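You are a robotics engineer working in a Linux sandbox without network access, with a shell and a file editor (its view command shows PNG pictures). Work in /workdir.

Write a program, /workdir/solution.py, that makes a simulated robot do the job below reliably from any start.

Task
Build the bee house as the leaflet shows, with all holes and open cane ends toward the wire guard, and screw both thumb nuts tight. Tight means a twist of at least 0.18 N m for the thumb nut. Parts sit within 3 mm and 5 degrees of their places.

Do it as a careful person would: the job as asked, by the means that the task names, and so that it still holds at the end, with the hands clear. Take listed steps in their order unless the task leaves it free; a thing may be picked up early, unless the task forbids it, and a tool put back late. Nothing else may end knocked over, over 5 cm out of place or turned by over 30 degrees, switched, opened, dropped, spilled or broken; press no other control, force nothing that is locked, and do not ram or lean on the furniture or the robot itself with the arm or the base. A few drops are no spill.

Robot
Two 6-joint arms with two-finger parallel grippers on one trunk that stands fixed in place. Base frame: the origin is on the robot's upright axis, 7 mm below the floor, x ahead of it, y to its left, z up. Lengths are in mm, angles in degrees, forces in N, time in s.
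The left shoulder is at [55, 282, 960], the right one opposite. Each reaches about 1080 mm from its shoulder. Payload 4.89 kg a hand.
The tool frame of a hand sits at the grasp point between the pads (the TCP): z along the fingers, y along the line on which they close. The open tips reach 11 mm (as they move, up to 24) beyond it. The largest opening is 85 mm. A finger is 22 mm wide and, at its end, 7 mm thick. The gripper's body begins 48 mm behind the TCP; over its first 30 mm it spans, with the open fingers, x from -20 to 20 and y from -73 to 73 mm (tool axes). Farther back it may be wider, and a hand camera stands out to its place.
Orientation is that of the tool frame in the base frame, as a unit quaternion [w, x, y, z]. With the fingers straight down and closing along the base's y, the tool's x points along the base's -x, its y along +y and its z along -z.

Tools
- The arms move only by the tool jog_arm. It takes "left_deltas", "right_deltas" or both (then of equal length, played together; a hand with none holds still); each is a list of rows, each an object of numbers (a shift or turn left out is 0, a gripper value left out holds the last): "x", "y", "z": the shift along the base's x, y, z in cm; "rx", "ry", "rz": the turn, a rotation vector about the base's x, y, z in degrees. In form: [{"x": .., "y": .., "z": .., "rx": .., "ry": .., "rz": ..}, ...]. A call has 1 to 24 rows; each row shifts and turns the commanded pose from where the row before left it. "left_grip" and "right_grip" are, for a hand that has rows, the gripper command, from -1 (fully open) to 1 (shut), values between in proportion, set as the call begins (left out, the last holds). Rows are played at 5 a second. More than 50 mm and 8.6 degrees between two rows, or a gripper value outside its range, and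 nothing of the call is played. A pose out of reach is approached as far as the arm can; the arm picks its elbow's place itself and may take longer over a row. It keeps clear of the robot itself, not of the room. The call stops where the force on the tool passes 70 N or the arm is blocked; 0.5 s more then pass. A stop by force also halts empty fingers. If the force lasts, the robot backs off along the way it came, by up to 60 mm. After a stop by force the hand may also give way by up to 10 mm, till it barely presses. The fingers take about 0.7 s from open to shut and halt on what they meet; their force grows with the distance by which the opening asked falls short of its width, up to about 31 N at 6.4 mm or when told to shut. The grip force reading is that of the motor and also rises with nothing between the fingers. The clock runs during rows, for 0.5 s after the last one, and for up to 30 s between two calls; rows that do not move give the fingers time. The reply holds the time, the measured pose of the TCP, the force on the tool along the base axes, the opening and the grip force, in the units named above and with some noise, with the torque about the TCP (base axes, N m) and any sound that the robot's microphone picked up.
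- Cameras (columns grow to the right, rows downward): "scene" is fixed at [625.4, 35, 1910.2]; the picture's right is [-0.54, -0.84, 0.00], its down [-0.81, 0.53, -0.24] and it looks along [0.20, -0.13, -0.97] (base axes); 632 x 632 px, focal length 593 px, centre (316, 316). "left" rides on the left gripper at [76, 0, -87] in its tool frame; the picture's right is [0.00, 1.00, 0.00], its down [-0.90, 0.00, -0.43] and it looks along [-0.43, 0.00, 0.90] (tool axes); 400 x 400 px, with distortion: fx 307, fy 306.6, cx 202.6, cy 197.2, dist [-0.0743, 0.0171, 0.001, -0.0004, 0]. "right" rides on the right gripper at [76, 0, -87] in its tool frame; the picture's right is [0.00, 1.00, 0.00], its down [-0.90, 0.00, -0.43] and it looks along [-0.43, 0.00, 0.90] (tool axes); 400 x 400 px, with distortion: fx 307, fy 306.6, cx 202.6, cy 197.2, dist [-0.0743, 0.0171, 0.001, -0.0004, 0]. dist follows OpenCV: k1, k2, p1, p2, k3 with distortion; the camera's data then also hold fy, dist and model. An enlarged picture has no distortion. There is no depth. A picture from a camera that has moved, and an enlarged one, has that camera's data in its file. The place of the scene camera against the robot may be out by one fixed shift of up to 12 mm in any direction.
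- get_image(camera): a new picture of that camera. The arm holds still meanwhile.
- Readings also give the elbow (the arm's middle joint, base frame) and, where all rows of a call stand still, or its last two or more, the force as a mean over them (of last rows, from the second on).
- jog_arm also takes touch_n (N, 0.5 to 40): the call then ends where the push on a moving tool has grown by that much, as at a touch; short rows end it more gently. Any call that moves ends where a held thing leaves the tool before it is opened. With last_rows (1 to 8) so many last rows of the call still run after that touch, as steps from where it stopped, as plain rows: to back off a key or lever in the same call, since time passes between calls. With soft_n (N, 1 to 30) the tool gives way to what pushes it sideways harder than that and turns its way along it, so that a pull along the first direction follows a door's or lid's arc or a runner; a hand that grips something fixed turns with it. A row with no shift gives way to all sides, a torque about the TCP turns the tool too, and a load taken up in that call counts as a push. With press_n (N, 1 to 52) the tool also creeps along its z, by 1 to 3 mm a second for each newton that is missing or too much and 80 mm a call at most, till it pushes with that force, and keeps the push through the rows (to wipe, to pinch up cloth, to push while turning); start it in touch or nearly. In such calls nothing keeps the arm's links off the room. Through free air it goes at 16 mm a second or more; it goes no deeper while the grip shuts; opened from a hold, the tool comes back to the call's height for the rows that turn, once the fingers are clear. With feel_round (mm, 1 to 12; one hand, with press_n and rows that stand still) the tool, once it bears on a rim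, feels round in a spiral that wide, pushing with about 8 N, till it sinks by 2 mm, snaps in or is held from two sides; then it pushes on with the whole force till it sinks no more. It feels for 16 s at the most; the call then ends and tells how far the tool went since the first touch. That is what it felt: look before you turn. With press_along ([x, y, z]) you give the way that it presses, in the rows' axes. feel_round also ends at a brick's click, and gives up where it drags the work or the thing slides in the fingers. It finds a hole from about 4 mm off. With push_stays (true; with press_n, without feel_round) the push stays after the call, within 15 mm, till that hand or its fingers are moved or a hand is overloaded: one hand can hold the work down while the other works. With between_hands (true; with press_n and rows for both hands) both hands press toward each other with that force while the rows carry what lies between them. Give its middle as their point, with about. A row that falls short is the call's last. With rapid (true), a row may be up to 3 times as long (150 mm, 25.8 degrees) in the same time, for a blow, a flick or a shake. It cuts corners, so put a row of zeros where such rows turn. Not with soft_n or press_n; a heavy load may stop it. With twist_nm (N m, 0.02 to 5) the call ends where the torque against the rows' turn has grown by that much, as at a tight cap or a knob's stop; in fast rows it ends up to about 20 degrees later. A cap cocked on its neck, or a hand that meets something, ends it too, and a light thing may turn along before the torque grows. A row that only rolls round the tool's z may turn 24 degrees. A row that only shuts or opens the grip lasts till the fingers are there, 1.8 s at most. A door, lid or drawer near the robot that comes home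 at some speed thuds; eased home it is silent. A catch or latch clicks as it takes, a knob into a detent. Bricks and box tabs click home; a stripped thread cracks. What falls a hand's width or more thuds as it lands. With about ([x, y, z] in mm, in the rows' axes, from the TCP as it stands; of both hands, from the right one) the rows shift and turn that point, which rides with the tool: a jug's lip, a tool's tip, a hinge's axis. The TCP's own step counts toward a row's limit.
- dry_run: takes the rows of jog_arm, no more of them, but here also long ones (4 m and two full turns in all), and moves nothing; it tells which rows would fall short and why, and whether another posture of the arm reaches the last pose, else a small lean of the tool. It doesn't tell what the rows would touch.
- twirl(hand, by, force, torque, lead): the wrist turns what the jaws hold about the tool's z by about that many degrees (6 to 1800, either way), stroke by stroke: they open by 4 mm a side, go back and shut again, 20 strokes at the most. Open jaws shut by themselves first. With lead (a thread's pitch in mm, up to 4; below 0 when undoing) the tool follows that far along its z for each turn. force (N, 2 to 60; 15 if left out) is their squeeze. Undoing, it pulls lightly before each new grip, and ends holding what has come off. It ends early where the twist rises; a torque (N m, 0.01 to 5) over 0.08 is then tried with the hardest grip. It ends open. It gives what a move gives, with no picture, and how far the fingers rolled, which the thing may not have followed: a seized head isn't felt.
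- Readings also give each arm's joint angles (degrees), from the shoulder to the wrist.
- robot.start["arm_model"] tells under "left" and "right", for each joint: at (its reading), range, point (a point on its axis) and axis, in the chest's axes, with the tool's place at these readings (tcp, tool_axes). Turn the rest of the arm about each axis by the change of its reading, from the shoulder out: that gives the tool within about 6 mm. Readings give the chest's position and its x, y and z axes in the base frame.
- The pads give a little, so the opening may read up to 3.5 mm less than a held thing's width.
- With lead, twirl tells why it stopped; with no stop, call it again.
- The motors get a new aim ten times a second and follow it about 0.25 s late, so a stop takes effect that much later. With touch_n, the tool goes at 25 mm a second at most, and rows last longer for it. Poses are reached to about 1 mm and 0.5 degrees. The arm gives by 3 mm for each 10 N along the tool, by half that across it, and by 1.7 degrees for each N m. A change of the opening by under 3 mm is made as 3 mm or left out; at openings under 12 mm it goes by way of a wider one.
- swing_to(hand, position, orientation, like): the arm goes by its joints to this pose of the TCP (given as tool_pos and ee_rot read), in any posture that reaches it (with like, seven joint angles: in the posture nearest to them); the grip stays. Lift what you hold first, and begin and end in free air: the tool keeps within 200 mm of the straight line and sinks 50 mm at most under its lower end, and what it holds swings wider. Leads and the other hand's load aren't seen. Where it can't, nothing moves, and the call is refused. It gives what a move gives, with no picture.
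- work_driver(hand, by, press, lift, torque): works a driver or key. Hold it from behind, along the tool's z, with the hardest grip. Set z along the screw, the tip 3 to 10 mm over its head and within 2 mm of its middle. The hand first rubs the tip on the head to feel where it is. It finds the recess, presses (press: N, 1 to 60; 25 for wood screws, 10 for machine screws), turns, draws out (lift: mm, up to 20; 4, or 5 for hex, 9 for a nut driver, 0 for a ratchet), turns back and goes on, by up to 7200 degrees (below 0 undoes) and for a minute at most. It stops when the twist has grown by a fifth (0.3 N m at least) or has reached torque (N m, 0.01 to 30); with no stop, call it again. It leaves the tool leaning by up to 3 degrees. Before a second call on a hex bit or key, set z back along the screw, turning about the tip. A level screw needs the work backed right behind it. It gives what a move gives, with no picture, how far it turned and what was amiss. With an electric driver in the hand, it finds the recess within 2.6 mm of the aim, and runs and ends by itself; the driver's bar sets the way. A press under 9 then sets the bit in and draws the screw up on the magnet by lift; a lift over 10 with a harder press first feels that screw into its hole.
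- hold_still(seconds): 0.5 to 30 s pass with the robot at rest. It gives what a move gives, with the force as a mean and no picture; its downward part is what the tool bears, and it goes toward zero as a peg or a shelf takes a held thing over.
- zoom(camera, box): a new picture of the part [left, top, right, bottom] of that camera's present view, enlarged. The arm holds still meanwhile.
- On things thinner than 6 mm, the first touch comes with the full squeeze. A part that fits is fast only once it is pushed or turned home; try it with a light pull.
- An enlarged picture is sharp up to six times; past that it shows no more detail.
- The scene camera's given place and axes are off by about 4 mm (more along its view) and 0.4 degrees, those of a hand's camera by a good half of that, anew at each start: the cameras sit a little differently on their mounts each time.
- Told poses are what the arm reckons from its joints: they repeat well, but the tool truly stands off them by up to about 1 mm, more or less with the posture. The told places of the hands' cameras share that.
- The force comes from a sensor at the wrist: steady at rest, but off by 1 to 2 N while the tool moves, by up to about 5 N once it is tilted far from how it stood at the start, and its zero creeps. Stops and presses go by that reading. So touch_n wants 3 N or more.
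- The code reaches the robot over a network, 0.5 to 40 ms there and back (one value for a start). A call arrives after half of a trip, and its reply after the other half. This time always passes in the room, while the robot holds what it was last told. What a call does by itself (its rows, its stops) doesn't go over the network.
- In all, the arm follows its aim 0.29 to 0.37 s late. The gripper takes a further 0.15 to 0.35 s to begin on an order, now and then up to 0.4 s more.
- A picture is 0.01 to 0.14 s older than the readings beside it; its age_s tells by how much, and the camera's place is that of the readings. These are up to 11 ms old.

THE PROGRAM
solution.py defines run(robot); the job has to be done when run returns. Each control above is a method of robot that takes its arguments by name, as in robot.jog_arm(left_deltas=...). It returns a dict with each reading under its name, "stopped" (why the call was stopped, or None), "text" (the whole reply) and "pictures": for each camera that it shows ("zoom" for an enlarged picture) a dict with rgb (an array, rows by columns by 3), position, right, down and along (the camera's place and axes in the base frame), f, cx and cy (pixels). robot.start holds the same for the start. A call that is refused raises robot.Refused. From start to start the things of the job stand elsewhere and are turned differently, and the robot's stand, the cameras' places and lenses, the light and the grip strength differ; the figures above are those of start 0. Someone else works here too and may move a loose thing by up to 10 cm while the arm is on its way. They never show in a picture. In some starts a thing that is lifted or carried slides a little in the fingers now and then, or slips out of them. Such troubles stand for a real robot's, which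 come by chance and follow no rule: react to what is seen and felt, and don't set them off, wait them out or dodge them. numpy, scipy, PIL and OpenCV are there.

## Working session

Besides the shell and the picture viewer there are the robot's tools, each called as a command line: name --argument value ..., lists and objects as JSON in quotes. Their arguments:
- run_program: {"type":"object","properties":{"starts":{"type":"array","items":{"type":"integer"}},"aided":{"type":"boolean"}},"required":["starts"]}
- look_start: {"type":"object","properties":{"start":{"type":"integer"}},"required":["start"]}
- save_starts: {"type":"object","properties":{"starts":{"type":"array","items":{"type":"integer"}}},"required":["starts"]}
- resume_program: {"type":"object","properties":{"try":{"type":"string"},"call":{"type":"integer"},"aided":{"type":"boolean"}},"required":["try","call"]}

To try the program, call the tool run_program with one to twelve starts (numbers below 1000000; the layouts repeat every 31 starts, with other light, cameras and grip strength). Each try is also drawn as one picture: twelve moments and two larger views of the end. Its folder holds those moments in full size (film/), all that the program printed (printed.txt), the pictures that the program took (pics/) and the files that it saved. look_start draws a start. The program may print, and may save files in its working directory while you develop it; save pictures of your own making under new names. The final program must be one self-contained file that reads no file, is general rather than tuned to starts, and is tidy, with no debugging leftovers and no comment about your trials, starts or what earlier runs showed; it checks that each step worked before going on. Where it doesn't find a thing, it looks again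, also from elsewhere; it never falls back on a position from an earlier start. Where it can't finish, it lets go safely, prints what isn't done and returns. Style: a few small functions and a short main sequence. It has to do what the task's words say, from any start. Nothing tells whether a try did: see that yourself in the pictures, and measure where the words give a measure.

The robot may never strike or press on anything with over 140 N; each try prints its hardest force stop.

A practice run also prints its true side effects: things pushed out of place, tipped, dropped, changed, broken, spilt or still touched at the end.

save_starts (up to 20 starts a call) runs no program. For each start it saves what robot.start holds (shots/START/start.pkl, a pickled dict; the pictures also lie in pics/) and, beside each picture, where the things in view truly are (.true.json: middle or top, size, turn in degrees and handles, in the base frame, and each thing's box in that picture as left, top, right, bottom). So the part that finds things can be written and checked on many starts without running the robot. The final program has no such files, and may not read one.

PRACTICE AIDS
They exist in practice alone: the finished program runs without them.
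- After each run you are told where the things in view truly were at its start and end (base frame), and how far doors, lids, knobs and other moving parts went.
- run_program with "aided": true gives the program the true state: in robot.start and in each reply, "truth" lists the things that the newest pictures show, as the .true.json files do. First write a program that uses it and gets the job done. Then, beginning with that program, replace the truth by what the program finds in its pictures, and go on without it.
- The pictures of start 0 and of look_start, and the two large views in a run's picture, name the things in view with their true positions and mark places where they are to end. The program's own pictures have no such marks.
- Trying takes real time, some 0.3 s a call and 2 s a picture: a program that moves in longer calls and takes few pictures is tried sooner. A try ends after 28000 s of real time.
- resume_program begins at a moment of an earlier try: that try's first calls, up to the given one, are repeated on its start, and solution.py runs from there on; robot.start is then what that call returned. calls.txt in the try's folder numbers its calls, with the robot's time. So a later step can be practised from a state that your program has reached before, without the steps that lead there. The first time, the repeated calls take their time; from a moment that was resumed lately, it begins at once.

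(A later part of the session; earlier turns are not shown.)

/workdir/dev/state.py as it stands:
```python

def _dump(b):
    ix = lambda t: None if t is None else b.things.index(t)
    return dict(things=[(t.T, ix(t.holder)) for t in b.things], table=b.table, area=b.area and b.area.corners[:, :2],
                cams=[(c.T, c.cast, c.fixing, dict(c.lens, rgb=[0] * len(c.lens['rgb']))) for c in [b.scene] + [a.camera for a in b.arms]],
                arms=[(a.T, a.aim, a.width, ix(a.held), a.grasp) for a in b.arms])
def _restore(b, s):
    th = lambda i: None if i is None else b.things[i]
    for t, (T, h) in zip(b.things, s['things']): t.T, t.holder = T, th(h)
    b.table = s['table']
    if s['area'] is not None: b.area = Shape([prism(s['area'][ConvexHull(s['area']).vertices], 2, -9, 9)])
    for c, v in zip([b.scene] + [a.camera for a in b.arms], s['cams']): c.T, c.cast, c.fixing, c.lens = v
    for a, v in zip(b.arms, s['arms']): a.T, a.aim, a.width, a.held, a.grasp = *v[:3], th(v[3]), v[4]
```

run_program --starts '[62,64,65,66,70,71,72,73,74,75,77,79]' --aided true

```text
start 62: the program ran to its end; ended at 4412 s after 2860 calls; force stops 0; side effects: none; picture: runs/019_start62/film.png
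truly, at the start (base frame, mm): bee house floor middle [912.0, -150.0, 836.0], turned 90.0 degrees; nest tray middle [867.0, 122.0, 769.0], turned -86.0 degrees; drilled block middle [727.0, -415.0, 764.0], turned -97.0 degrees; drilled block middle [700.0, -532.0, 764.0], turned -97.0 degrees; nest tray middle [1042.0, 167.0, 762.0], turned 1.0 degrees; thick bamboo cane middle [725.0, -81.0, 762.0], turned -86.0 degrees; thick bamboo cane middle [729.0, -147.0, 762.0], turned -86.0 degrees; thick bamboo cane middle [733.0, -213.0, 762.0], turned 94.0 degrees; thick bamboo cane middle [737.0, -282.0, 762.0], turned -86.0 degrees; nest tray middle [735.0, 101.0, 760.0], turned -84.0 degrees; thin bamboo cane middle [723.0, -51.0, 760.0], turned -86.0 degrees; thin bamboo cane middle [727.0, -117.0, 760.0], turned 94.0 degrees; thin bamboo cane middle [731.0, -183.0, 760.0], turned -86.0 degrees; thin bamboo cane middle [735.0, -249.0, 760.0], turned -86.0 degrees; thin bamboo cane middle [739.0, -315.0, 760.0], turned -86.0 degrees; back panel middle [953.0, 354.0, 809.0], turned 27.0 degrees
truly, at the end (base frame, mm): bee house floor middle [903.0, -169.0, 836.0], turned 114.0 degrees; nest tray middle [903.0, -169.0, 793.0], turned -66.0 degrees; nest tray middle [903.0, -169.0, 830.0], turned -66.0 degrees; thick bamboo cane middle [910.0, -186.0, 832.0], turned -66.0 degrees; thick bamboo cane middle [896.0, -153.0, 832.0], turned -66.0 degrees; nest tray middle [903.0, -170.0, 858.0], turned -66.0 degrees; thin bamboo cane middle [915.0, -197.0, 860.0], turned -66.0 degrees; thin bamboo cane middle [926.0, -223.0, 860.0], turned -66.0 degrees; back panel middle [957.0, -145.0, 815.0], turned -66.0 degrees; wire guard middle [850.0, -192.0, 815.0], turned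 -66.0 degrees; bee house roof middle [903.0, -170.0, 891.0], turned 114.0 degrees; thumb nut middle [867.0, -85.0, 920.0], turned -48.0 degrees; thumb nut middle [940.0, -252.0, 926.0], turned -84.0 degrees
At the green tray: the green tray is not where it was.
At the thumb nut: the thumb nut does not get tight.
At the thumb nut: the thumb nut does not get tight.
At the thumb nut: the thumb nut does not get tight.
At the thumb nut: the thumb nut does not get tight.
At the thumb nut: the thumb nut does not get tight.
At the thumb nut: the thumb nut does not get tight.
At the thumb nut: the thumb nut does not get tight.
At the thumb nut: the thumb nut does not get tight.
Stopping, as every attempt at the thumb nut failed. Not done: tighten thumb nut, tighten thumb nut, tighten thumb nut
real 11274 s, cpu 152 s, calls 2860

start 64: the program ran to its end; ended at 1205 s after 445 calls; force stops 0; side effects: none; picture: runs/019_start64/film.png
truly, at the start (base frame, mm): bee house floor middle [881.0, -168.0, 820.0], turned -95.0 degrees; nest tray middle [834.0, 157.0, 754.0], turned -97.0 degrees; drilled block middle [674.0, -352.0, 749.0], turned 98.0 degrees; drilled block middle [674.0, -459.0, 749.0], turned -70.0 degrees; nest tray middle [977.0, 156.0, 747.0], turned -93.0 degrees; thick bamboo cane middle [718.0, -35.0, 746.0], turned -90.0 degrees; thick bamboo cane middle [718.0, -101.0, 746.0], turned -90.0 degrees; thick bamboo cane middle [718.0, -167.0, 746.0], turned 90.0 degrees; thick bamboo cane middle [719.0, -237.0, 746.0], turned -90.0 degrees; nest tray middle [697.0, 148.0, 744.0], turned -92.0 degrees; thin bamboo cane middle [718.0, -5.0, 744.0], turned -90.0 degrees; thin bamboo cane middle [718.0, -71.0, 744.0], turned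 90.0 degrees; thin bamboo cane middle [718.0, -137.0, 744.0], turned -90.0 degrees; thin bamboo cane middle [719.0, -203.0, 744.0], turned -90.0 degrees; thin bamboo cane middle [719.0, -269.0, 744.0], turned -90.0 degrees; back panel middle [835.0, 370.0, 793.0], turned 5.0 degrees
truly, at the end (base frame, mm): bee house floor middle [881.0, -168.0, 820.0], turned -95.0 degrees; nest tray middle [880.0, -168.0, 778.0], turned -95.0 degrees; drilled block middle [877.0, -204.0, 781.0], turned -94.0 degrees; drilled block middle [883.0, -132.0, 781.0], turned -95.0 degrees; nest tray middle [881.0, -167.0, 815.0], turned -95.0 degrees; thick bamboo cane middle [880.0, -185.0, 816.0], turned -95.0 degrees; nest tray middle [881.0, -168.0, 842.0], turned -95.0 degrees; thin bamboo cane middle [878.0, -196.0, 844.0], turned -95.0 degrees; thin bamboo cane middle [877.0, -226.0, 844.0], turned -95.0 degrees; thin bamboo cane middle [881.0, -167.0, 844.0], turned -95.0 degrees; thin bamboo cane middle [884.0, -139.0, 844.0], turned -95.0 degrees; thin bamboo cane middle [886.0, -110.0, 844.0], turned -95.0 degrees; back panel middle [835.0, 370.0, 793.0], turned 5.0 degrees; wire guard middle [932.0, 199.0, 736.0], turned -12.0 degrees; bee house roof middle [909.0, -489.0, 753.0], turned 144.0 degrees; thumb nut middle [677.0, -590.0, 739.0], turned -151.0 degrees
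At the wire guard: something slipped out of the left hand.
At the wire guard: the wire guard is out of reach.
At the wire guard: the wire guard can't be found.
At the wire guard: the wire guard is out of reach.
At the wire guard: the wire guard can't be found.
At the wire guard: the wire guard is out of reach.
At the wire guard: the wire guard is out of reach.
At the wire guard: the wire guard is out of reach.
Stopping, as every attempt at the wire guard failed. Not done: install wire guard, install back panel, install roof, install thumb nut, install thumb nut, tighten thumb nut, tighten thumb nut, tighten thumb nut
real 1468 s, cpu 248 s, calls 445

start 65: the program ran to its end; ended at 5019 s after 3042 calls; force stops 0; side effects: none; picture: runs/019_start65/film.png
truly, at the start (base frame, mm): bee house floor middle [883.0, 127.0, 823.0], turned -177.0 degrees; nest tray middle [757.0, 327.0, 757.0], turned -74.0 degrees; drilled block middle [725.0, -173.0, 752.0], turned -85.0 degrees; drilled block middle [750.0, -313.0, 752.0], turned -119.0 degrees; nest tray middle [911.0, 370.0, 750.0], turned -75.0 degrees; thick bamboo cane middle [675.0, 124.0, 750.0], turned -81.0 degrees; thick bamboo cane middle [686.0, 58.0, 750.0], turned -81.0 degrees; thick bamboo cane middle [696.0, -7.0, 750.0], turned 99.0 degrees; thick bamboo cane middle [707.0, -75.0, 750.0], turned -81.0 degrees; nest tray middle [632.0, 297.0, 747.0], turned -78.0 degrees; thin bamboo cane middle [671.0, 154.0, 747.0], turned -81.0 degrees; thin bamboo cane middle [681.0, 88.0, 747.0], turned 99.0 degrees; thin bamboo cane middle [691.0, 23.0, 747.0], turned -81.0 degrees; thin bamboo cane middle [702.0, -42.0, 747.0], turned -81.0 degrees; thin bamboo cane middle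 [712.0, -107.0, 747.0], turned -81.0 degrees; back panel middle [776.0, 572.0, 796.0], turned 1.0 degrees
truly, at the end (base frame, mm): bee house floor middle [884.0, 125.0, 823.0], turned -179.0 degrees; nest tray middle [884.0, 126.0, 781.0], turned -179.0 degrees; nest tray middle [884.0, 126.0, 818.0], turned -179.0 degrees; nest tray middle [884.0, 126.0, 845.0], turned -179.0 degrees; thin bamboo cane middle [942.0, 127.0, 847.0], turned -179.0 degrees; back panel middle [885.0, 67.0, 802.0], turned 1.0 degrees; wire guard middle [884.0, 183.0, 802.0], turned 1.0 degrees; bee house roof middle [885.0, 126.0, 879.0], turned -179.0 degrees; thumb nut middle [975.0, 127.0, 907.0], turned -148.0 degrees; thumb nut middle [793.0, 123.0, 907.0], turned -70.0 degrees; panel stand middle [777.0, 550.0, 745.0], turned -89.0 degrees
At the thin cane: the thin cane does not sit right.
At the thumb nut: the thumb nut does not get tight.
At the thumb nut: the thumb nut does not get tight.
At the thumb nut: the thumb nut does not get tight.
At the thumb nut: the thumb nut does not get tight.
At the thumb nut: the thumb nut does not get tight.
At the thumb nut: the thumb nut does not get tight.
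At the thumb nut: the thumb nut does not get tight.
At the thumb nut: the thumb nut does not get tight.
Stopping, as every attempt at the thumb nut failed. Not done: tighten thumb nut, tighten thumb nut
real 12353 s, cpu 170 s, calls 3042

start 66: the program ran to its end; ended at 4684 s after 2855 calls; force stops 0; side effects: none; picture: runs/019_start66/film.png
truly, at the start (base frame, mm): bee house floor middle [942.0, -41.0, 823.0], turned -106.0 degrees; nest tray middle [815.0, 242.0, 757.0], turned -79.0 degrees; drilled block middle [847.0, -290.0, 752.0], turned -79.0 degrees; drilled block middle [828.0, -385.0, 752.0], turned -90.0 degrees; nest tray middle [940.0, 291.0, 750.0], turned -69.0 degrees; thick bamboo cane middle [726.0, 32.0, 750.0], turned -79.0 degrees; thick bamboo cane middle [739.0, -32.0, 750.0], turned -79.0 degrees; thick bamboo cane middle [751.0, -97.0, 750.0], turned 101.0 degrees; thick bamboo cane middle [764.0, -165.0, 750.0], turned -79.0 degrees; nest tray middle [668.0, 210.0, 747.0], turned -77.0 degrees; thin bamboo cane middle [721.0, 62.0, 747.0], turned -79.0 degrees; thin bamboo cane middle [733.0, -3.0, 747.0], turned 101.0 degrees; thin bamboo cane middle [746.0, -67.0, 747.0], turned -79.0 degrees; thin bamboo cane middle [758.0, -132.0, 747.0], turned -79.0 degrees; thin bamboo cane middle [771.0, -197.0, 747.0], turned -79.0 degrees; back panel middle [681.0, 429.0, 796.0], turned 0.0 degrees
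truly, at the end (base frame, mm): bee house floor middle [897.0, -36.0, 823.0], turned -83.0 degrees; nest tray middle [898.0, -36.0, 781.0], turned -83.0 degrees; nest tray middle [897.0, -37.0, 818.0], turned -83.0 degrees; nest tray middle [897.0, -38.0, 845.0], turned -83.0 degrees; back panel middle [955.0, -30.0, 802.0], turned -83.0 degrees; wire guard middle [840.0, -43.0, 802.0], turned -83.0 degrees; bee house roof middle [896.0, -37.0, 879.0], turned -83.0 degrees; thumb nut middle [886.0, 54.0, 907.0], turned 71.0 degrees; thumb nut middle [909.0, -127.0, 913.0], turned -47.0 degrees; panel stand middle [681.0, 407.0, 745.0], turned -90.0 degrees
At the thumb nut: the thumb nut does not get tight.
At the thumb nut: the thumb nut does not get tight.
At the thumb nut: the thumb nut does not get tight.
At the thumb nut: the thumb nut does not get tight.
At the thumb nut: the thumb nut does not get tight.
At the thumb nut: the thumb nut does not get tight.
At the thumb nut: the thumb nut does not get tight.
At the thumb nut: the thumb nut does not get tight.
Stopping, as every attempt at the thumb nut failed. Not done: tighten thumb nut, tighten thumb nut, tighten thumb nut
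real 11229 s, cpu 144 s, calls 2855

start 70: the program ran to its end; ended at 1207 s after 536 calls; force stops 0; side effects: none; picture: runs/019_start70/film.png
truly, at the start (base frame, mm): bee house floor middle [920.0, -38.0, 830.0], turned -67.0 degrees; nest tray middle [831.0, 208.0, 764.0], turned -82.0 degrees; drilled block middle [800.0, -416.0, 759.0], turned 55.0 degrees; drilled block middle [873.0, -544.0, 759.0], turned -139.0 degrees; nest tray middle [962.0, 247.0, 757.0], turned -81.0 degrees; thick bamboo cane middle [731.0, -50.0, 757.0], turned -86.0 degrees; thick bamboo cane middle [735.0, -116.0, 757.0], turned -86.0 degrees; thick bamboo cane middle [740.0, -181.0, 757.0], turned 94.0 degrees; thick bamboo cane middle [745.0, -251.0, 757.0], turned -86.0 degrees; nest tray middle [696.0, 172.0, 754.0], turned -75.0 degrees; thin bamboo cane middle [729.0, -20.0, 754.0], turned -86.0 degrees; thin bamboo cane middle [733.0, -85.0, 754.0], turned 94.0 degrees; thin bamboo cane middle [738.0, -151.0, 754.0], turned -86.0 degrees; thin bamboo cane middle [742.0, -217.0, 754.0], turned -86.0 degrees; thin bamboo cane middle [747.0, -283.0, 754.0], turned -86.0 degrees; back panel middle [761.0, 397.0, 803.0], turned 14.0 degrees
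truly, at the end (base frame, mm): bee house floor middle [919.0, -35.0, 830.0], turned -68.0 degrees; nest tray middle [919.0, -36.0, 788.0], turned -68.0 degrees; drilled block middle [931.0, -70.0, 791.0], turned -68.0 degrees; nest tray middle [919.0, -35.0, 825.0], turned -68.0 degrees; thick bamboo cane middle [925.0, -52.0, 827.0], turned -68.0 degrees; thick bamboo cane middle [939.0, -84.0, 827.0], turned -68.0 degrees; nest tray middle [920.0, -35.0, 852.0], turned -68.0 degrees; thin bamboo cane middle [929.0, -62.0, 854.0], turned -68.0 degrees; back panel middle [973.0, -13.0, 809.0], turned -68.0 degrees; wire guard middle [865.0, -56.0, 809.0], turned -68.0 degrees; bee house roof middle [919.0, -34.0, 886.0], turned -68.0 degrees; thumb nut middle [925.0, -205.0, 749.0], turned -161.0 degrees; thumb nut middle [885.0, 50.0, 920.0], turned -57.0 degrees; cane board middle [738.0, -153.0, 747.0], turned -86.0 degrees; leaflet middle [1192.0, -36.0, 874.0], turned -79.0 degrees; panel stand middle [766.0, 376.0, 752.0], turned -76.0 degrees
At the thumb nut: something slipped out of the right hand.
At the thumb nut: the right arm stopped short (None).
At the thumb nut: the right arm stopped short (None).
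At the thumb nut: the right arm stopped short (None).
At the thumb nut: the right arm stopped short (None).
At the thumb nut: the right arm stopped short (None).
At the thumb nut: the right arm stopped short (None).
At the thumb nut: the right arm stopped short (None).
Stopping, as every attempt at the thumb nut failed. Not done: install thumb nut, tighten thumb nut, tighten thumb nut, tighten thumb nut
real 1553 s, cpu 123 s, calls 536

start 71: the program ran to its end; ended at 1867 s after 803 calls; force stops 0; side effects: none; picture: runs/019_start71/film.png
truly, at the start (base frame, mm): bee house floor middle [904.0, -1.0, 827.0], turned -78.0 degrees; nest tray middle [800.0, 231.0, 761.0], turned -74.0 degrees; drilled block middle [1032.0, -460.0, 756.0], turned -25.0 degrees; drilled block middle [833.0, -405.0, 756.0], turned -46.0 degrees; nest tray middle [938.0, 261.0, 754.0], turned -79.0 degrees; thick bamboo cane middle [733.0, 17.0, 754.0], turned -78.0 degrees; thick bamboo cane middle [747.0, -47.0, 754.0], turned -78.0 degrees; thick bamboo cane middle [761.0, -112.0, 754.0], turned 102.0 degrees; thick bamboo cane middle [776.0, -179.0, 754.0], turned -78.0 degrees; nest tray middle [665.0, 205.0, 751.0], turned -75.0 degrees; thin bamboo cane middle [727.0, 47.0, 751.0], turned -78.0 degrees; thin bamboo cane middle [741.0, -18.0, 751.0], turned 102.0 degrees; thin bamboo cane middle [755.0, -82.0, 751.0], turned -78.0 degrees; thin bamboo cane middle [769.0, -147.0, 751.0], turned -78.0 degrees; thin bamboo cane middle [783.0, -211.0, 751.0], turned -78.0 degrees; back panel middle [818.0, 468.0, 800.0], turned -5.0 degrees
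truly, at the end (base frame, mm): bee house floor middle [904.0, -4.0, 827.0], turned -78.0 degrees; nest tray middle [903.0, -5.0, 785.0], turned -78.0 degrees; nest tray middle [904.0, -5.0, 822.0], turned -78.0 degrees; nest tray middle [904.0, -5.0, 849.0], turned -78.0 degrees; back panel middle [961.0, 8.0, 806.0], turned -78.0 degrees; wire guard middle [847.0, -16.0, 806.0], turned -78.0 degrees; bee house roof middle [904.0, -5.0, 883.0], turned -79.0 degrees; thumb nut middle [923.0, -93.0, 911.0], turned 85.0 degrees; thumb nut middle [886.0, 85.0, 911.0], turned 141.0 degrees
The bee house is built and both thumb nuts are tight.
real 3497 s, cpu 107 s, calls 803

start 72: the program ran to its end; ended at 1733 s after 645 calls; force stops 0; side effects: none; picture: runs/019_start72/film.png
truly, at the start (base frame, mm): bee house floor middle [915.0, -6.0, 825.0], turned -78.0 degrees; nest tray middle [788.0, 242.0, 758.0], turned -89.0 degrees; drilled block middle [730.0, -313.0, 753.0], turned 91.0 degrees; drilled block middle [767.0, -445.0, 753.0], turned 131.0 degrees; nest tray middle [955.0, 281.0, 751.0], turned -73.0 degrees; thick bamboo cane middle [759.0, 0.0, 751.0], turned -85.0 degrees; thick bamboo cane middle [765.0, -66.0, 751.0], turned -85.0 degrees; thick bamboo cane middle [771.0, -132.0, 751.0], turned 95.0 degrees; thick bamboo cane middle [777.0, -201.0, 751.0], turned -85.0 degrees; nest tray middle [656.0, 181.0, 748.0], turned -81.0 degrees; thin bamboo cane middle [757.0, 30.0, 748.0], turned -85.0 degrees; thin bamboo cane middle [763.0, -36.0, 748.0], turned 95.0 degrees; thin bamboo cane middle [768.0, -102.0, 748.0], turned -85.0 degrees; thin bamboo cane middle [774.0, -167.0, 748.0], turned -85.0 degrees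; thin bamboo cane middle [780.0, -233.0, 748.0], turned -85.0 degrees; back panel middle [729.0, 446.0, 797.0], turned 17.0 degrees
truly, at the end (base frame, mm): bee house floor middle [915.0, -6.0, 825.0], turned -78.0 degrees; nest tray middle [914.0, -7.0, 782.0], turned -78.0 degrees; drilled block middle [921.0, -42.0, 785.0], turned -78.0 degrees; drilled block middle [907.0, 29.0, 785.0], turned -78.0 degrees; nest tray middle [914.0, -7.0, 819.0], turned -78.0 degrees; thick bamboo cane middle [903.0, 46.0, 821.0], turned -78.0 degrees; nest tray middle [914.0, -7.0, 846.0], turned -78.0 degrees; thin bamboo cane middle [903.0, 49.0, 849.0], turned -78.0 degrees; thin bamboo cane middle [925.0, -63.0, 849.0], turned -78.0 degrees; thin bamboo cane middle [920.0, -36.0, 849.0], turned -78.0 degrees; thin bamboo cane middle [913.0, -7.0, 849.0], turned -78.0 degrees; thin bamboo cane middle [909.0, 22.0, 848.0], turned -78.0 degrees; back panel middle [972.0, 5.0, 803.0], turned -78.0 degrees; wire guard middle [858.0, -18.0, 803.0], turned -78.0 degrees; bee house roof middle [988.0, -304.0, 757.0], turned -72.0 degrees; thumb nut middle [861.0, -500.0, 743.0], turned 102.0 degrees
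At the drilled block: something slipped out of the right hand.
At the drilled block: something slipped out of the right hand.
At the back panel: the back panel does not sit right.
At the back panel: the back panel is out of reach.
At the back panel: the back panel is not where it was.
At the back panel: the fingers missed the back panel.
At the back panel: the back panel is not where it was.
At the back panel: the back panel is not where it was.
At the back panel: the back panel is not where it was.
At the back panel: the back panel is not where it was.
Stopping, as every attempt at the back panel failed. Not done: install back panel, install roof, install thumb nut, install thumb nut, tighten thumb nut, tighten thumb nut, tighten thumb nut
real 1982 s, cpu 284 s, calls 645

start 73: the program ran to its end; ended at 4331 s after 2856 calls; force stops 0; side effects: none; picture: runs/019_start73/film.png
truly, at the start (base frame, mm): bee house floor middle [865.0, -114.0, 834.0], turned -84.0 degrees; nest tray middle [795.0, 132.0, 768.0], turned -83.0 degrees; drilled block middle [750.0, -415.0, 763.0], turned -164.0 degrees; drilled block middle [779.0, -655.0, 763.0], turned -164.0 degrees; nest tray middle [932.0, 133.0, 761.0], turned 87.0 degrees; thick bamboo cane middle [708.0, -62.0, 761.0], turned -95.0 degrees; thick bamboo cane middle [702.0, -128.0, 761.0], turned -95.0 degrees; thick bamboo cane middle [696.0, -194.0, 761.0], turned 85.0 degrees; thick bamboo cane middle [689.0, -263.0, 761.0], turned -95.0 degrees; nest tray middle [668.0, 175.0, 758.0], turned 92.0 degrees; thin bamboo cane middle [711.0, -32.0, 758.0], turned -95.0 degrees; thin bamboo cane middle [705.0, -98.0, 758.0], turned 85.0 degrees; thin bamboo cane middle [698.0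, -164.0, 758.0], turned -95.0 degrees; thin bamboo cane middle [692.0, -229.0, 758.0], turned -95.0 degrees; thin bamboo cane middle [686.0, -295.0, 758.0], turned -95.0 degrees; back panel middle [864.0, 370.0, 807.0], turned 15.0 degrees
truly, at the end (base frame, mm): bee house floor middle [890.0, -109.0, 834.0], turned -95.0 degrees; nest tray middle [890.0, -109.0, 792.0], turned -95.0 degrees; nest tray middle [889.0, -109.0, 829.0], turned -95.0 degrees; thick bamboo cane middle [887.0, -126.0, 831.0], turned -95.0 degrees; thick bamboo cane middle [890.0, -92.0, 831.0], turned -95.0 degrees; nest tray middle [890.0, -108.0, 856.0], turned -95.0 degrees; thin bamboo cane middle [887.0, -138.0, 858.0], turned -95.0 degrees; thin bamboo cane middle [884.0, -166.0, 858.0], turned -95.0 degrees; back panel middle [948.0, -113.0, 813.0], turned -95.0 degrees; wire guard middle [832.0, -103.0, 813.0], turned -95.0 degrees; bee house roof middle [890.0, -108.0, 890.0], turned 85.0 degrees; thumb nut middle [898.0, -18.0, 918.0], turned 132.0 degrees; thumb nut middle [883.0, -200.0, 924.0], turned -94.0 degrees
At the blue tray: the floor is not where it was.
At the thumb nut: the thumb nut does not get tight.
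At the thumb nut: the thumb nut does not get tight.
At the thumb nut: the thumb nut does not get tight.
At the thumb nut: the thumb nut does not get tight.
At the thumb nut: the thumb nut does not get tight.
At the thumb nut: the thumb nut does not get tight.
At the thumb nut: the thumb nut does not get tight.
At the thumb nut: the thumb nut does not get tight.
Stopping, as every attempt at the thumb nut failed. Not done: tighten thumb nut, tighten thumb nut, tighten thumb nut
real 11030 s, cpu 162 s, calls 2856

start 74: the program ran to its end; ended at 1305 s after 534 calls; force stops 0; side effects: none; picture: runs/019_start74/film.png
truly, at the start (base frame, mm): bee house floor middle [878.0, 19.0, 820.0], turned -172.0 degrees; nest tray middle [795.0, 237.0, 753.0], turned -84.0 degrees; drilled block middle [713.0, -378.0, 748.0], turned -115.0 degrees; drilled block middle [816.0, -486.0, 748.0], turned 138.0 degrees; nest tray middle [937.0, 294.0, 746.0], turned -84.0 degrees; thick bamboo cane middle [674.0, 18.0, 746.0], turned -85.0 degrees; thick bamboo cane middle [679.0, -48.0, 746.0], turned -85.0 degrees; thick bamboo cane middle [685.0, -113.0, 746.0], turned 95.0 degrees; thick bamboo cane middle [691.0, -183.0, 746.0], turned -85.0 degrees; nest tray middle [665.0, 225.0, 744.0], turned -78.0 degrees; thin bamboo cane middle [671.0, 48.0, 744.0], turned -85.0 degrees; thin bamboo cane middle [677.0, -17.0, 744.0], turned 95.0 degrees; thin bamboo cane middle [682.0, -83.0, 744.0], turned -85.0 degrees; thin bamboo cane middle [688.0, -149.0, 744.0], turned -85.0 degrees; thin bamboo cane middle [694.0, -215.0, 744.0], turned -85.0 degrees; back panel middle [716.0, 440.0, 793.0], turned 4.0 degrees
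truly, at the end (base frame, mm): 
At the blue tray: the blue tray is not where it was.
At the thumb nut: something slipped out of the right hand.
At the thumb nut: the thumb nut is out of reach.
At the thumb nut: the thumb nut is out of reach.
At the thumb nut: the thumb nut is out of reach.
At the thumb nut: the thumb nut is out of reach.
At the thumb nut: the thumb nut is out of reach.
At the thumb nut: the thumb nut is out of reach.
At the thumb nut: the thumb nut is out of reach.
Stopping, as every attempt at the thumb nut failed. Not done: install thumb nut, tighten thumb nut, tighten thumb nut, tighten thumb nut
real 1569 s, cpu 166 s, calls 534

start 75: the program ran to its end; ended at 2235 s after 737 calls; force stops 0; side effects: none; picture: runs/019_start75/film.png
truly, at the start (base frame, mm): bee house floor middle [925.0, -222.0, 823.0], turned 86.0 degrees; nest tray middle [859.0, 115.0, 757.0], turned -95.0 degrees; drilled block middle [663.0, -374.0, 752.0], turned -84.0 degrees; drilled block middle [675.0, -464.0, 752.0], turned -98.0 degrees; nest tray middle [981.0, 72.0, 750.0], turned -100.0 degrees; thick bamboo cane middle [753.0, -64.0, 750.0], turned -96.0 degrees; thick bamboo cane middle [746.0, -129.0, 750.0], turned -96.0 degrees; thick bamboo cane middle [739.0, -195.0, 750.0], turned 84.0 degrees; thick bamboo cane middle [731.0, -264.0, 750.0], turned -96.0 degrees; nest tray middle [730.0, 124.0, 747.0], turned -100.0 degrees; thin bamboo cane middle [756.0, -34.0, 747.0], turned -96.0 degrees; thin bamboo cane middle [749.0, -99.0, 747.0], turned 84.0 degrees; thin bamboo cane middle [742.0, -165.0, 747.0], turned -96.0 degrees; thin bamboo cane middle [735.0, -230.0, 747.0], turned -96.0 degrees; thin bamboo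 cane middle [728.0, -296.0, 747.0], turned -96.0 degrees; back panel middle [843.0, 341.0, 796.0], turned 5.0 degrees
truly, at the end (base frame, mm): bee house floor middle [892.0, -199.0, 823.0], turned 86.0 degrees; nest tray middle [892.0, -199.0, 781.0], turned -94.0 degrees; drilled block middle [889.0, -234.0, 784.0], turned -94.0 degrees; drilled block middle [894.0, -162.0, 784.0], turned -94.0 degrees; nest tray middle [891.0, -198.0, 818.0], turned -94.0 degrees; nest tray middle [892.0, -198.0, 845.0], turned -94.0 degrees; thin bamboo cane middle [890.0, -226.0, 847.0], turned -94.0 degrees; thin bamboo cane middle [887.0, -255.0, 847.0], turned -94.0 degrees; thin bamboo cane middle [892.0, -197.0, 847.0], turned -94.0 degrees; thin bamboo cane middle [894.0, -168.0, 847.0], turned 86.0 degrees; thin bamboo cane middle [895.0, -140.0, 847.0], turned -94.0 degrees; back panel middle [797.0, -23.0, 750.0], turned 28.0 degrees; wire guard middle [834.0, -194.0, 802.0], turned -94.0 degrees; bee house roof middle [838.0, -530.0, 756.0], turned 87.0 degrees; thumb nut middle [653.0, -526.0, 742.0], turned -108.0 degrees; thumb nut middle [617.0, -580.0, 742.0], turned 117.0 degrees
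At the thick cane: something slipped out of the right hand.
At the thin cane: something slipped out of the right hand.
At the back panel: something slipped out of the right hand.
At the back panel: the back panel can't be found.
At the back panel: the back panel is not where it was.
At the back panel: the back panel is not where it was.
At the back panel: the back panel can't be found.
At the back panel: the back panel is not where it was.
At the back panel: the back panel is not where it was.
At the back panel: the back panel can't be found.
Stopping, as every attempt at the back panel failed. Not done: install back panel, install roof, install thumb nut, install thumb nut, tighten thumb nut, tighten thumb nut, tighten thumb nut
real 2565 s, cpu 607 s, calls 737

start 77: the program ran to its end; ended at 4176 s after 2173 calls; force stops 0; side effects: none; picture: runs/019_start77/film.png
truly, at the start (base frame, mm): bee house floor middle [919.0, 36.0, 835.0], turned -162.0 degrees; nest tray middle [805.0, 292.0, 768.0], turned -85.0 degrees; drilled block middle [805.0, -195.0, 763.0], turned 100.0 degrees; drilled block middle [764.0, -346.0, 763.0], turned 148.0 degrees; nest tray middle [951.0, 273.0, 761.0], turned -76.0 degrees; thick bamboo cane middle [704.0, 104.0, 761.0], turned -81.0 degrees; thick bamboo cane middle [714.0, 39.0, 761.0], turned -81.0 degrees; thick bamboo cane middle [724.0, -26.0, 761.0], turned 99.0 degrees; thick bamboo cane middle [735.0, -95.0, 761.0], turned -81.0 degrees; nest tray middle [671.0, 299.0, 758.0], turned -81.0 degrees; thin bamboo cane middle [699.0, 134.0, 758.0], turned -81.0 degrees; thin bamboo cane middle [709.0, 69.0, 758.0], turned 99.0 degrees; thin bamboo cane middle [719.0, 4.0, 758.0],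 turned -81.0 degrees; thin bamboo cane middle [730.0, -61.0, 758.0], turned -81.0 degrees; thin bamboo cane middle [740.0, -127.0, 758.0], turned -81.0 degrees; back panel middle [830.0, 533.0, 807.0], turned -14.0 degrees
truly, at the end (base frame, mm): bee house floor middle [921.0, 8.0, 835.0], turned -179.0 degrees; nest tray middle [921.0, 9.0, 792.0], turned -179.0 degrees; nest tray middle [921.0, 9.0, 829.0], turned -179.0 degrees; nest tray middle [921.0, 9.0, 856.0], turned -179.0 degrees; back panel middle [921.0, -50.0, 813.0], turned 0.0 degrees; wire guard middle [920.0, 66.0, 813.0], turned 1.0 degrees; bee house roof middle [920.0, 7.0, 890.0], turned -180.0 degrees; thumb nut middle [830.0, 7.0, 924.0], turned -178.0 degrees; thumb nut middle [1012.0, 9.0, 918.0], turned 178.0 degrees
At the yellow tray: there is no clear way for the right arm.
At the yellow tray: there is no clear way for the right arm.
At the back panel: something slipped out of the left hand.
At the back panel: something slipped out of the left hand.
At the back panel: the back panel is not where it was.
At the back panel: the back panel is not where it was.
At the back panel: the back panel is not where it was.
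At the back panel: the back panel does not sit right in the fingers.
At the thumb nut: the thumb nut does not get tight.
At the thumb nut: the thumb nut does not get tight.
At the thumb nut: the thumb nut does not get tight.
At the thumb nut: the thumb nut does not get tight.
At the thumb nut: the thumb nut does not get tight.
At the thumb nut: the thumb nut is out of reach.
At the thumb nut: the thumb nut is out of reach.
At the thumb nut: the thumb nut is out of reach.
Stopping, as every attempt at the thumb nut failed. Not done: tighten thumb nut, tighten thumb nut, tighten thumb nut
real 9104 s, cpu 293 s, calls 2173

start 79: the program ran to its end; ended at 1005 s after 408 calls; force stops 0; side effects: none; picture: runs/019_start79/film.png
truly, at the start (base frame, mm): bee house floor middle [930.0, 142.0, 831.0], turned -7.0 degrees; nest tray middle [828.0, 350.0, 765.0], turned -81.0 degrees; drilled block middle [790.0, -172.0, 760.0], turned 105.0 degrees; drilled block middle [787.0, -258.0, 760.0], turned 103.0 degrees; nest tray middle [959.0, 372.0, 758.0], turned -89.0 degrees; thick bamboo cane middle [716.0, 148.0, 757.0], turned -84.0 degrees; thick bamboo cane middle [723.0, 82.0, 757.0], turned -84.0 degrees; thick bamboo cane middle [730.0, 17.0, 757.0], turned 96.0 degrees; thick bamboo cane middle [737.0, -53.0, 757.0], turned -84.0 degrees; nest tray middle [668.0, 339.0, 755.0], turned 98.0 degrees; thin bamboo cane middle [713.0, 178.0, 755.0], turned -84.0 degrees; thin bamboo cane middle [719.0, 112.0, 755.0], turned 96.0 degrees; thin bamboo cane middle [726.0, 47.0, 755.0], turned -84.0 degrees; thin bamboo cane middle [733.0, -19.0, 755.0], turned -84.0 degrees; thin bamboo cane middle [740.0, -85.0, 755.0], turned -84.0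 degrees; back panel middle [770.0, 580.0, 804.0], turned -21.0 degrees
truly, at the end (base frame, mm): bee house floor middle [896.0, 162.0, 831.0], turned 5.0 degrees; nest tray middle [895.0, 161.0, 789.0], turned 5.0 degrees; drilled block middle [859.0, 158.0, 792.0], turned 5.0 degrees; drilled block middle [931.0, 164.0, 792.0], turned 5.0 degrees; nest tray middle [895.0, 161.0, 826.0], turned 5.0 degrees; thick bamboo cane middle [948.0, 166.0, 828.0], turned 5.0 degrees; thick bamboo cane middle [877.0, 160.0, 828.0], turned 5.0 degrees; nest tray middle [894.0, 162.0, 853.0], turned 5.0 degrees; thin bamboo cane middle [894.0, 159.0, 855.0], turned 4.0 degrees; thin bamboo cane middle [836.0, 159.0, 855.0], turned 5.0 degrees; thin bamboo cane middle [865.0, 160.0, 855.0], turned 4.0 degrees; thin bamboo cane middle [733.0, -20.0, 755.0], turned -84.0 degrees; thin bamboo cane middle [740.0, -86.0, 755.0], turned -84.0 degrees; back panel middle [770.0, 580.0, 804.0], turned -21.0 degrees; wire guard middle [755.0, 539.0, 804.0], turned -21.0 degrees; bee house roof middle [993.0, -154.0, 764.0], turned 133.0 degrees
At the yellow tray: the yellow tray is not where it was.
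At the thin cane: the thin cane does not sit right.
At the thin cane: the thin cane is out of reach.
At the thin cane: the thin cane is out of reach.
At the thin cane: the thin cane is out of reach.
At the thin cane: the thin cane is out of reach.
At the thin cane: the thin cane is out of reach.
At the thin cane: the thin cane is out of reach.
At the thin cane: the thin cane is out of reach.
Stopping, as every attempt at the thin cane failed. Not done: install thin cane, install thin cane, install thin cane, install wire guard, install back panel, install roof, install thumb nut, install thumb nut, tighten thumb nut, tighten thumb nut, tighten thumb nut
real 1277 s, cpu 185 s, calls 408
```

```bash
cd /workdir && ls && wc -l src/*.py dev/*.py && cat dev/build.sh && ls runs | tail -20
```

```text
__pycache__
dev
pics
runs
shots
solution.py
src
start0
tmp
   157 src/10_geometry.py
   142 src/20_kit.py
   321 src/30_vision.py
   181 src/40_arm.py
   120 src/50_bench.py
   175 src/55_survey.py
   205 src/60_plan.py
   267 src/70_skills.py
    55 src/80_main.py
    60 dev/base0.py
    13 dev/coarse.py
   152 dev/dims.py
    11 dev/ev.py
   102 dev/lib.py
    21 dev/mont.py
     7 dev/pics.py
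    15 dev/show.py
    13 dev/state.py
    12 dev/tile.py
    21 dev/tr.py
    34 dev/wrap.py
  2084 total
#!/bin/bash
# build.sh final | dev [probe.py]
cd /workdir
if [ "$1" = final ]; then cat src/*.py | grep -v '^\s*note(' > solution.py; else cat src/*.py dev/state.py $2 dev/wrap.py > solution.py; fi
python -m py_compile solution.py && wc -l solution.py
015_start67
015_start68
015_start69
015_start73
015_start74
015_start75
015_start76
015_start78
019_start62
019_start64
019_start65
019_start66
019_start70
019_start71
019_start72
019_start73
019_start74
019_start75
019_start77
019_start79
```

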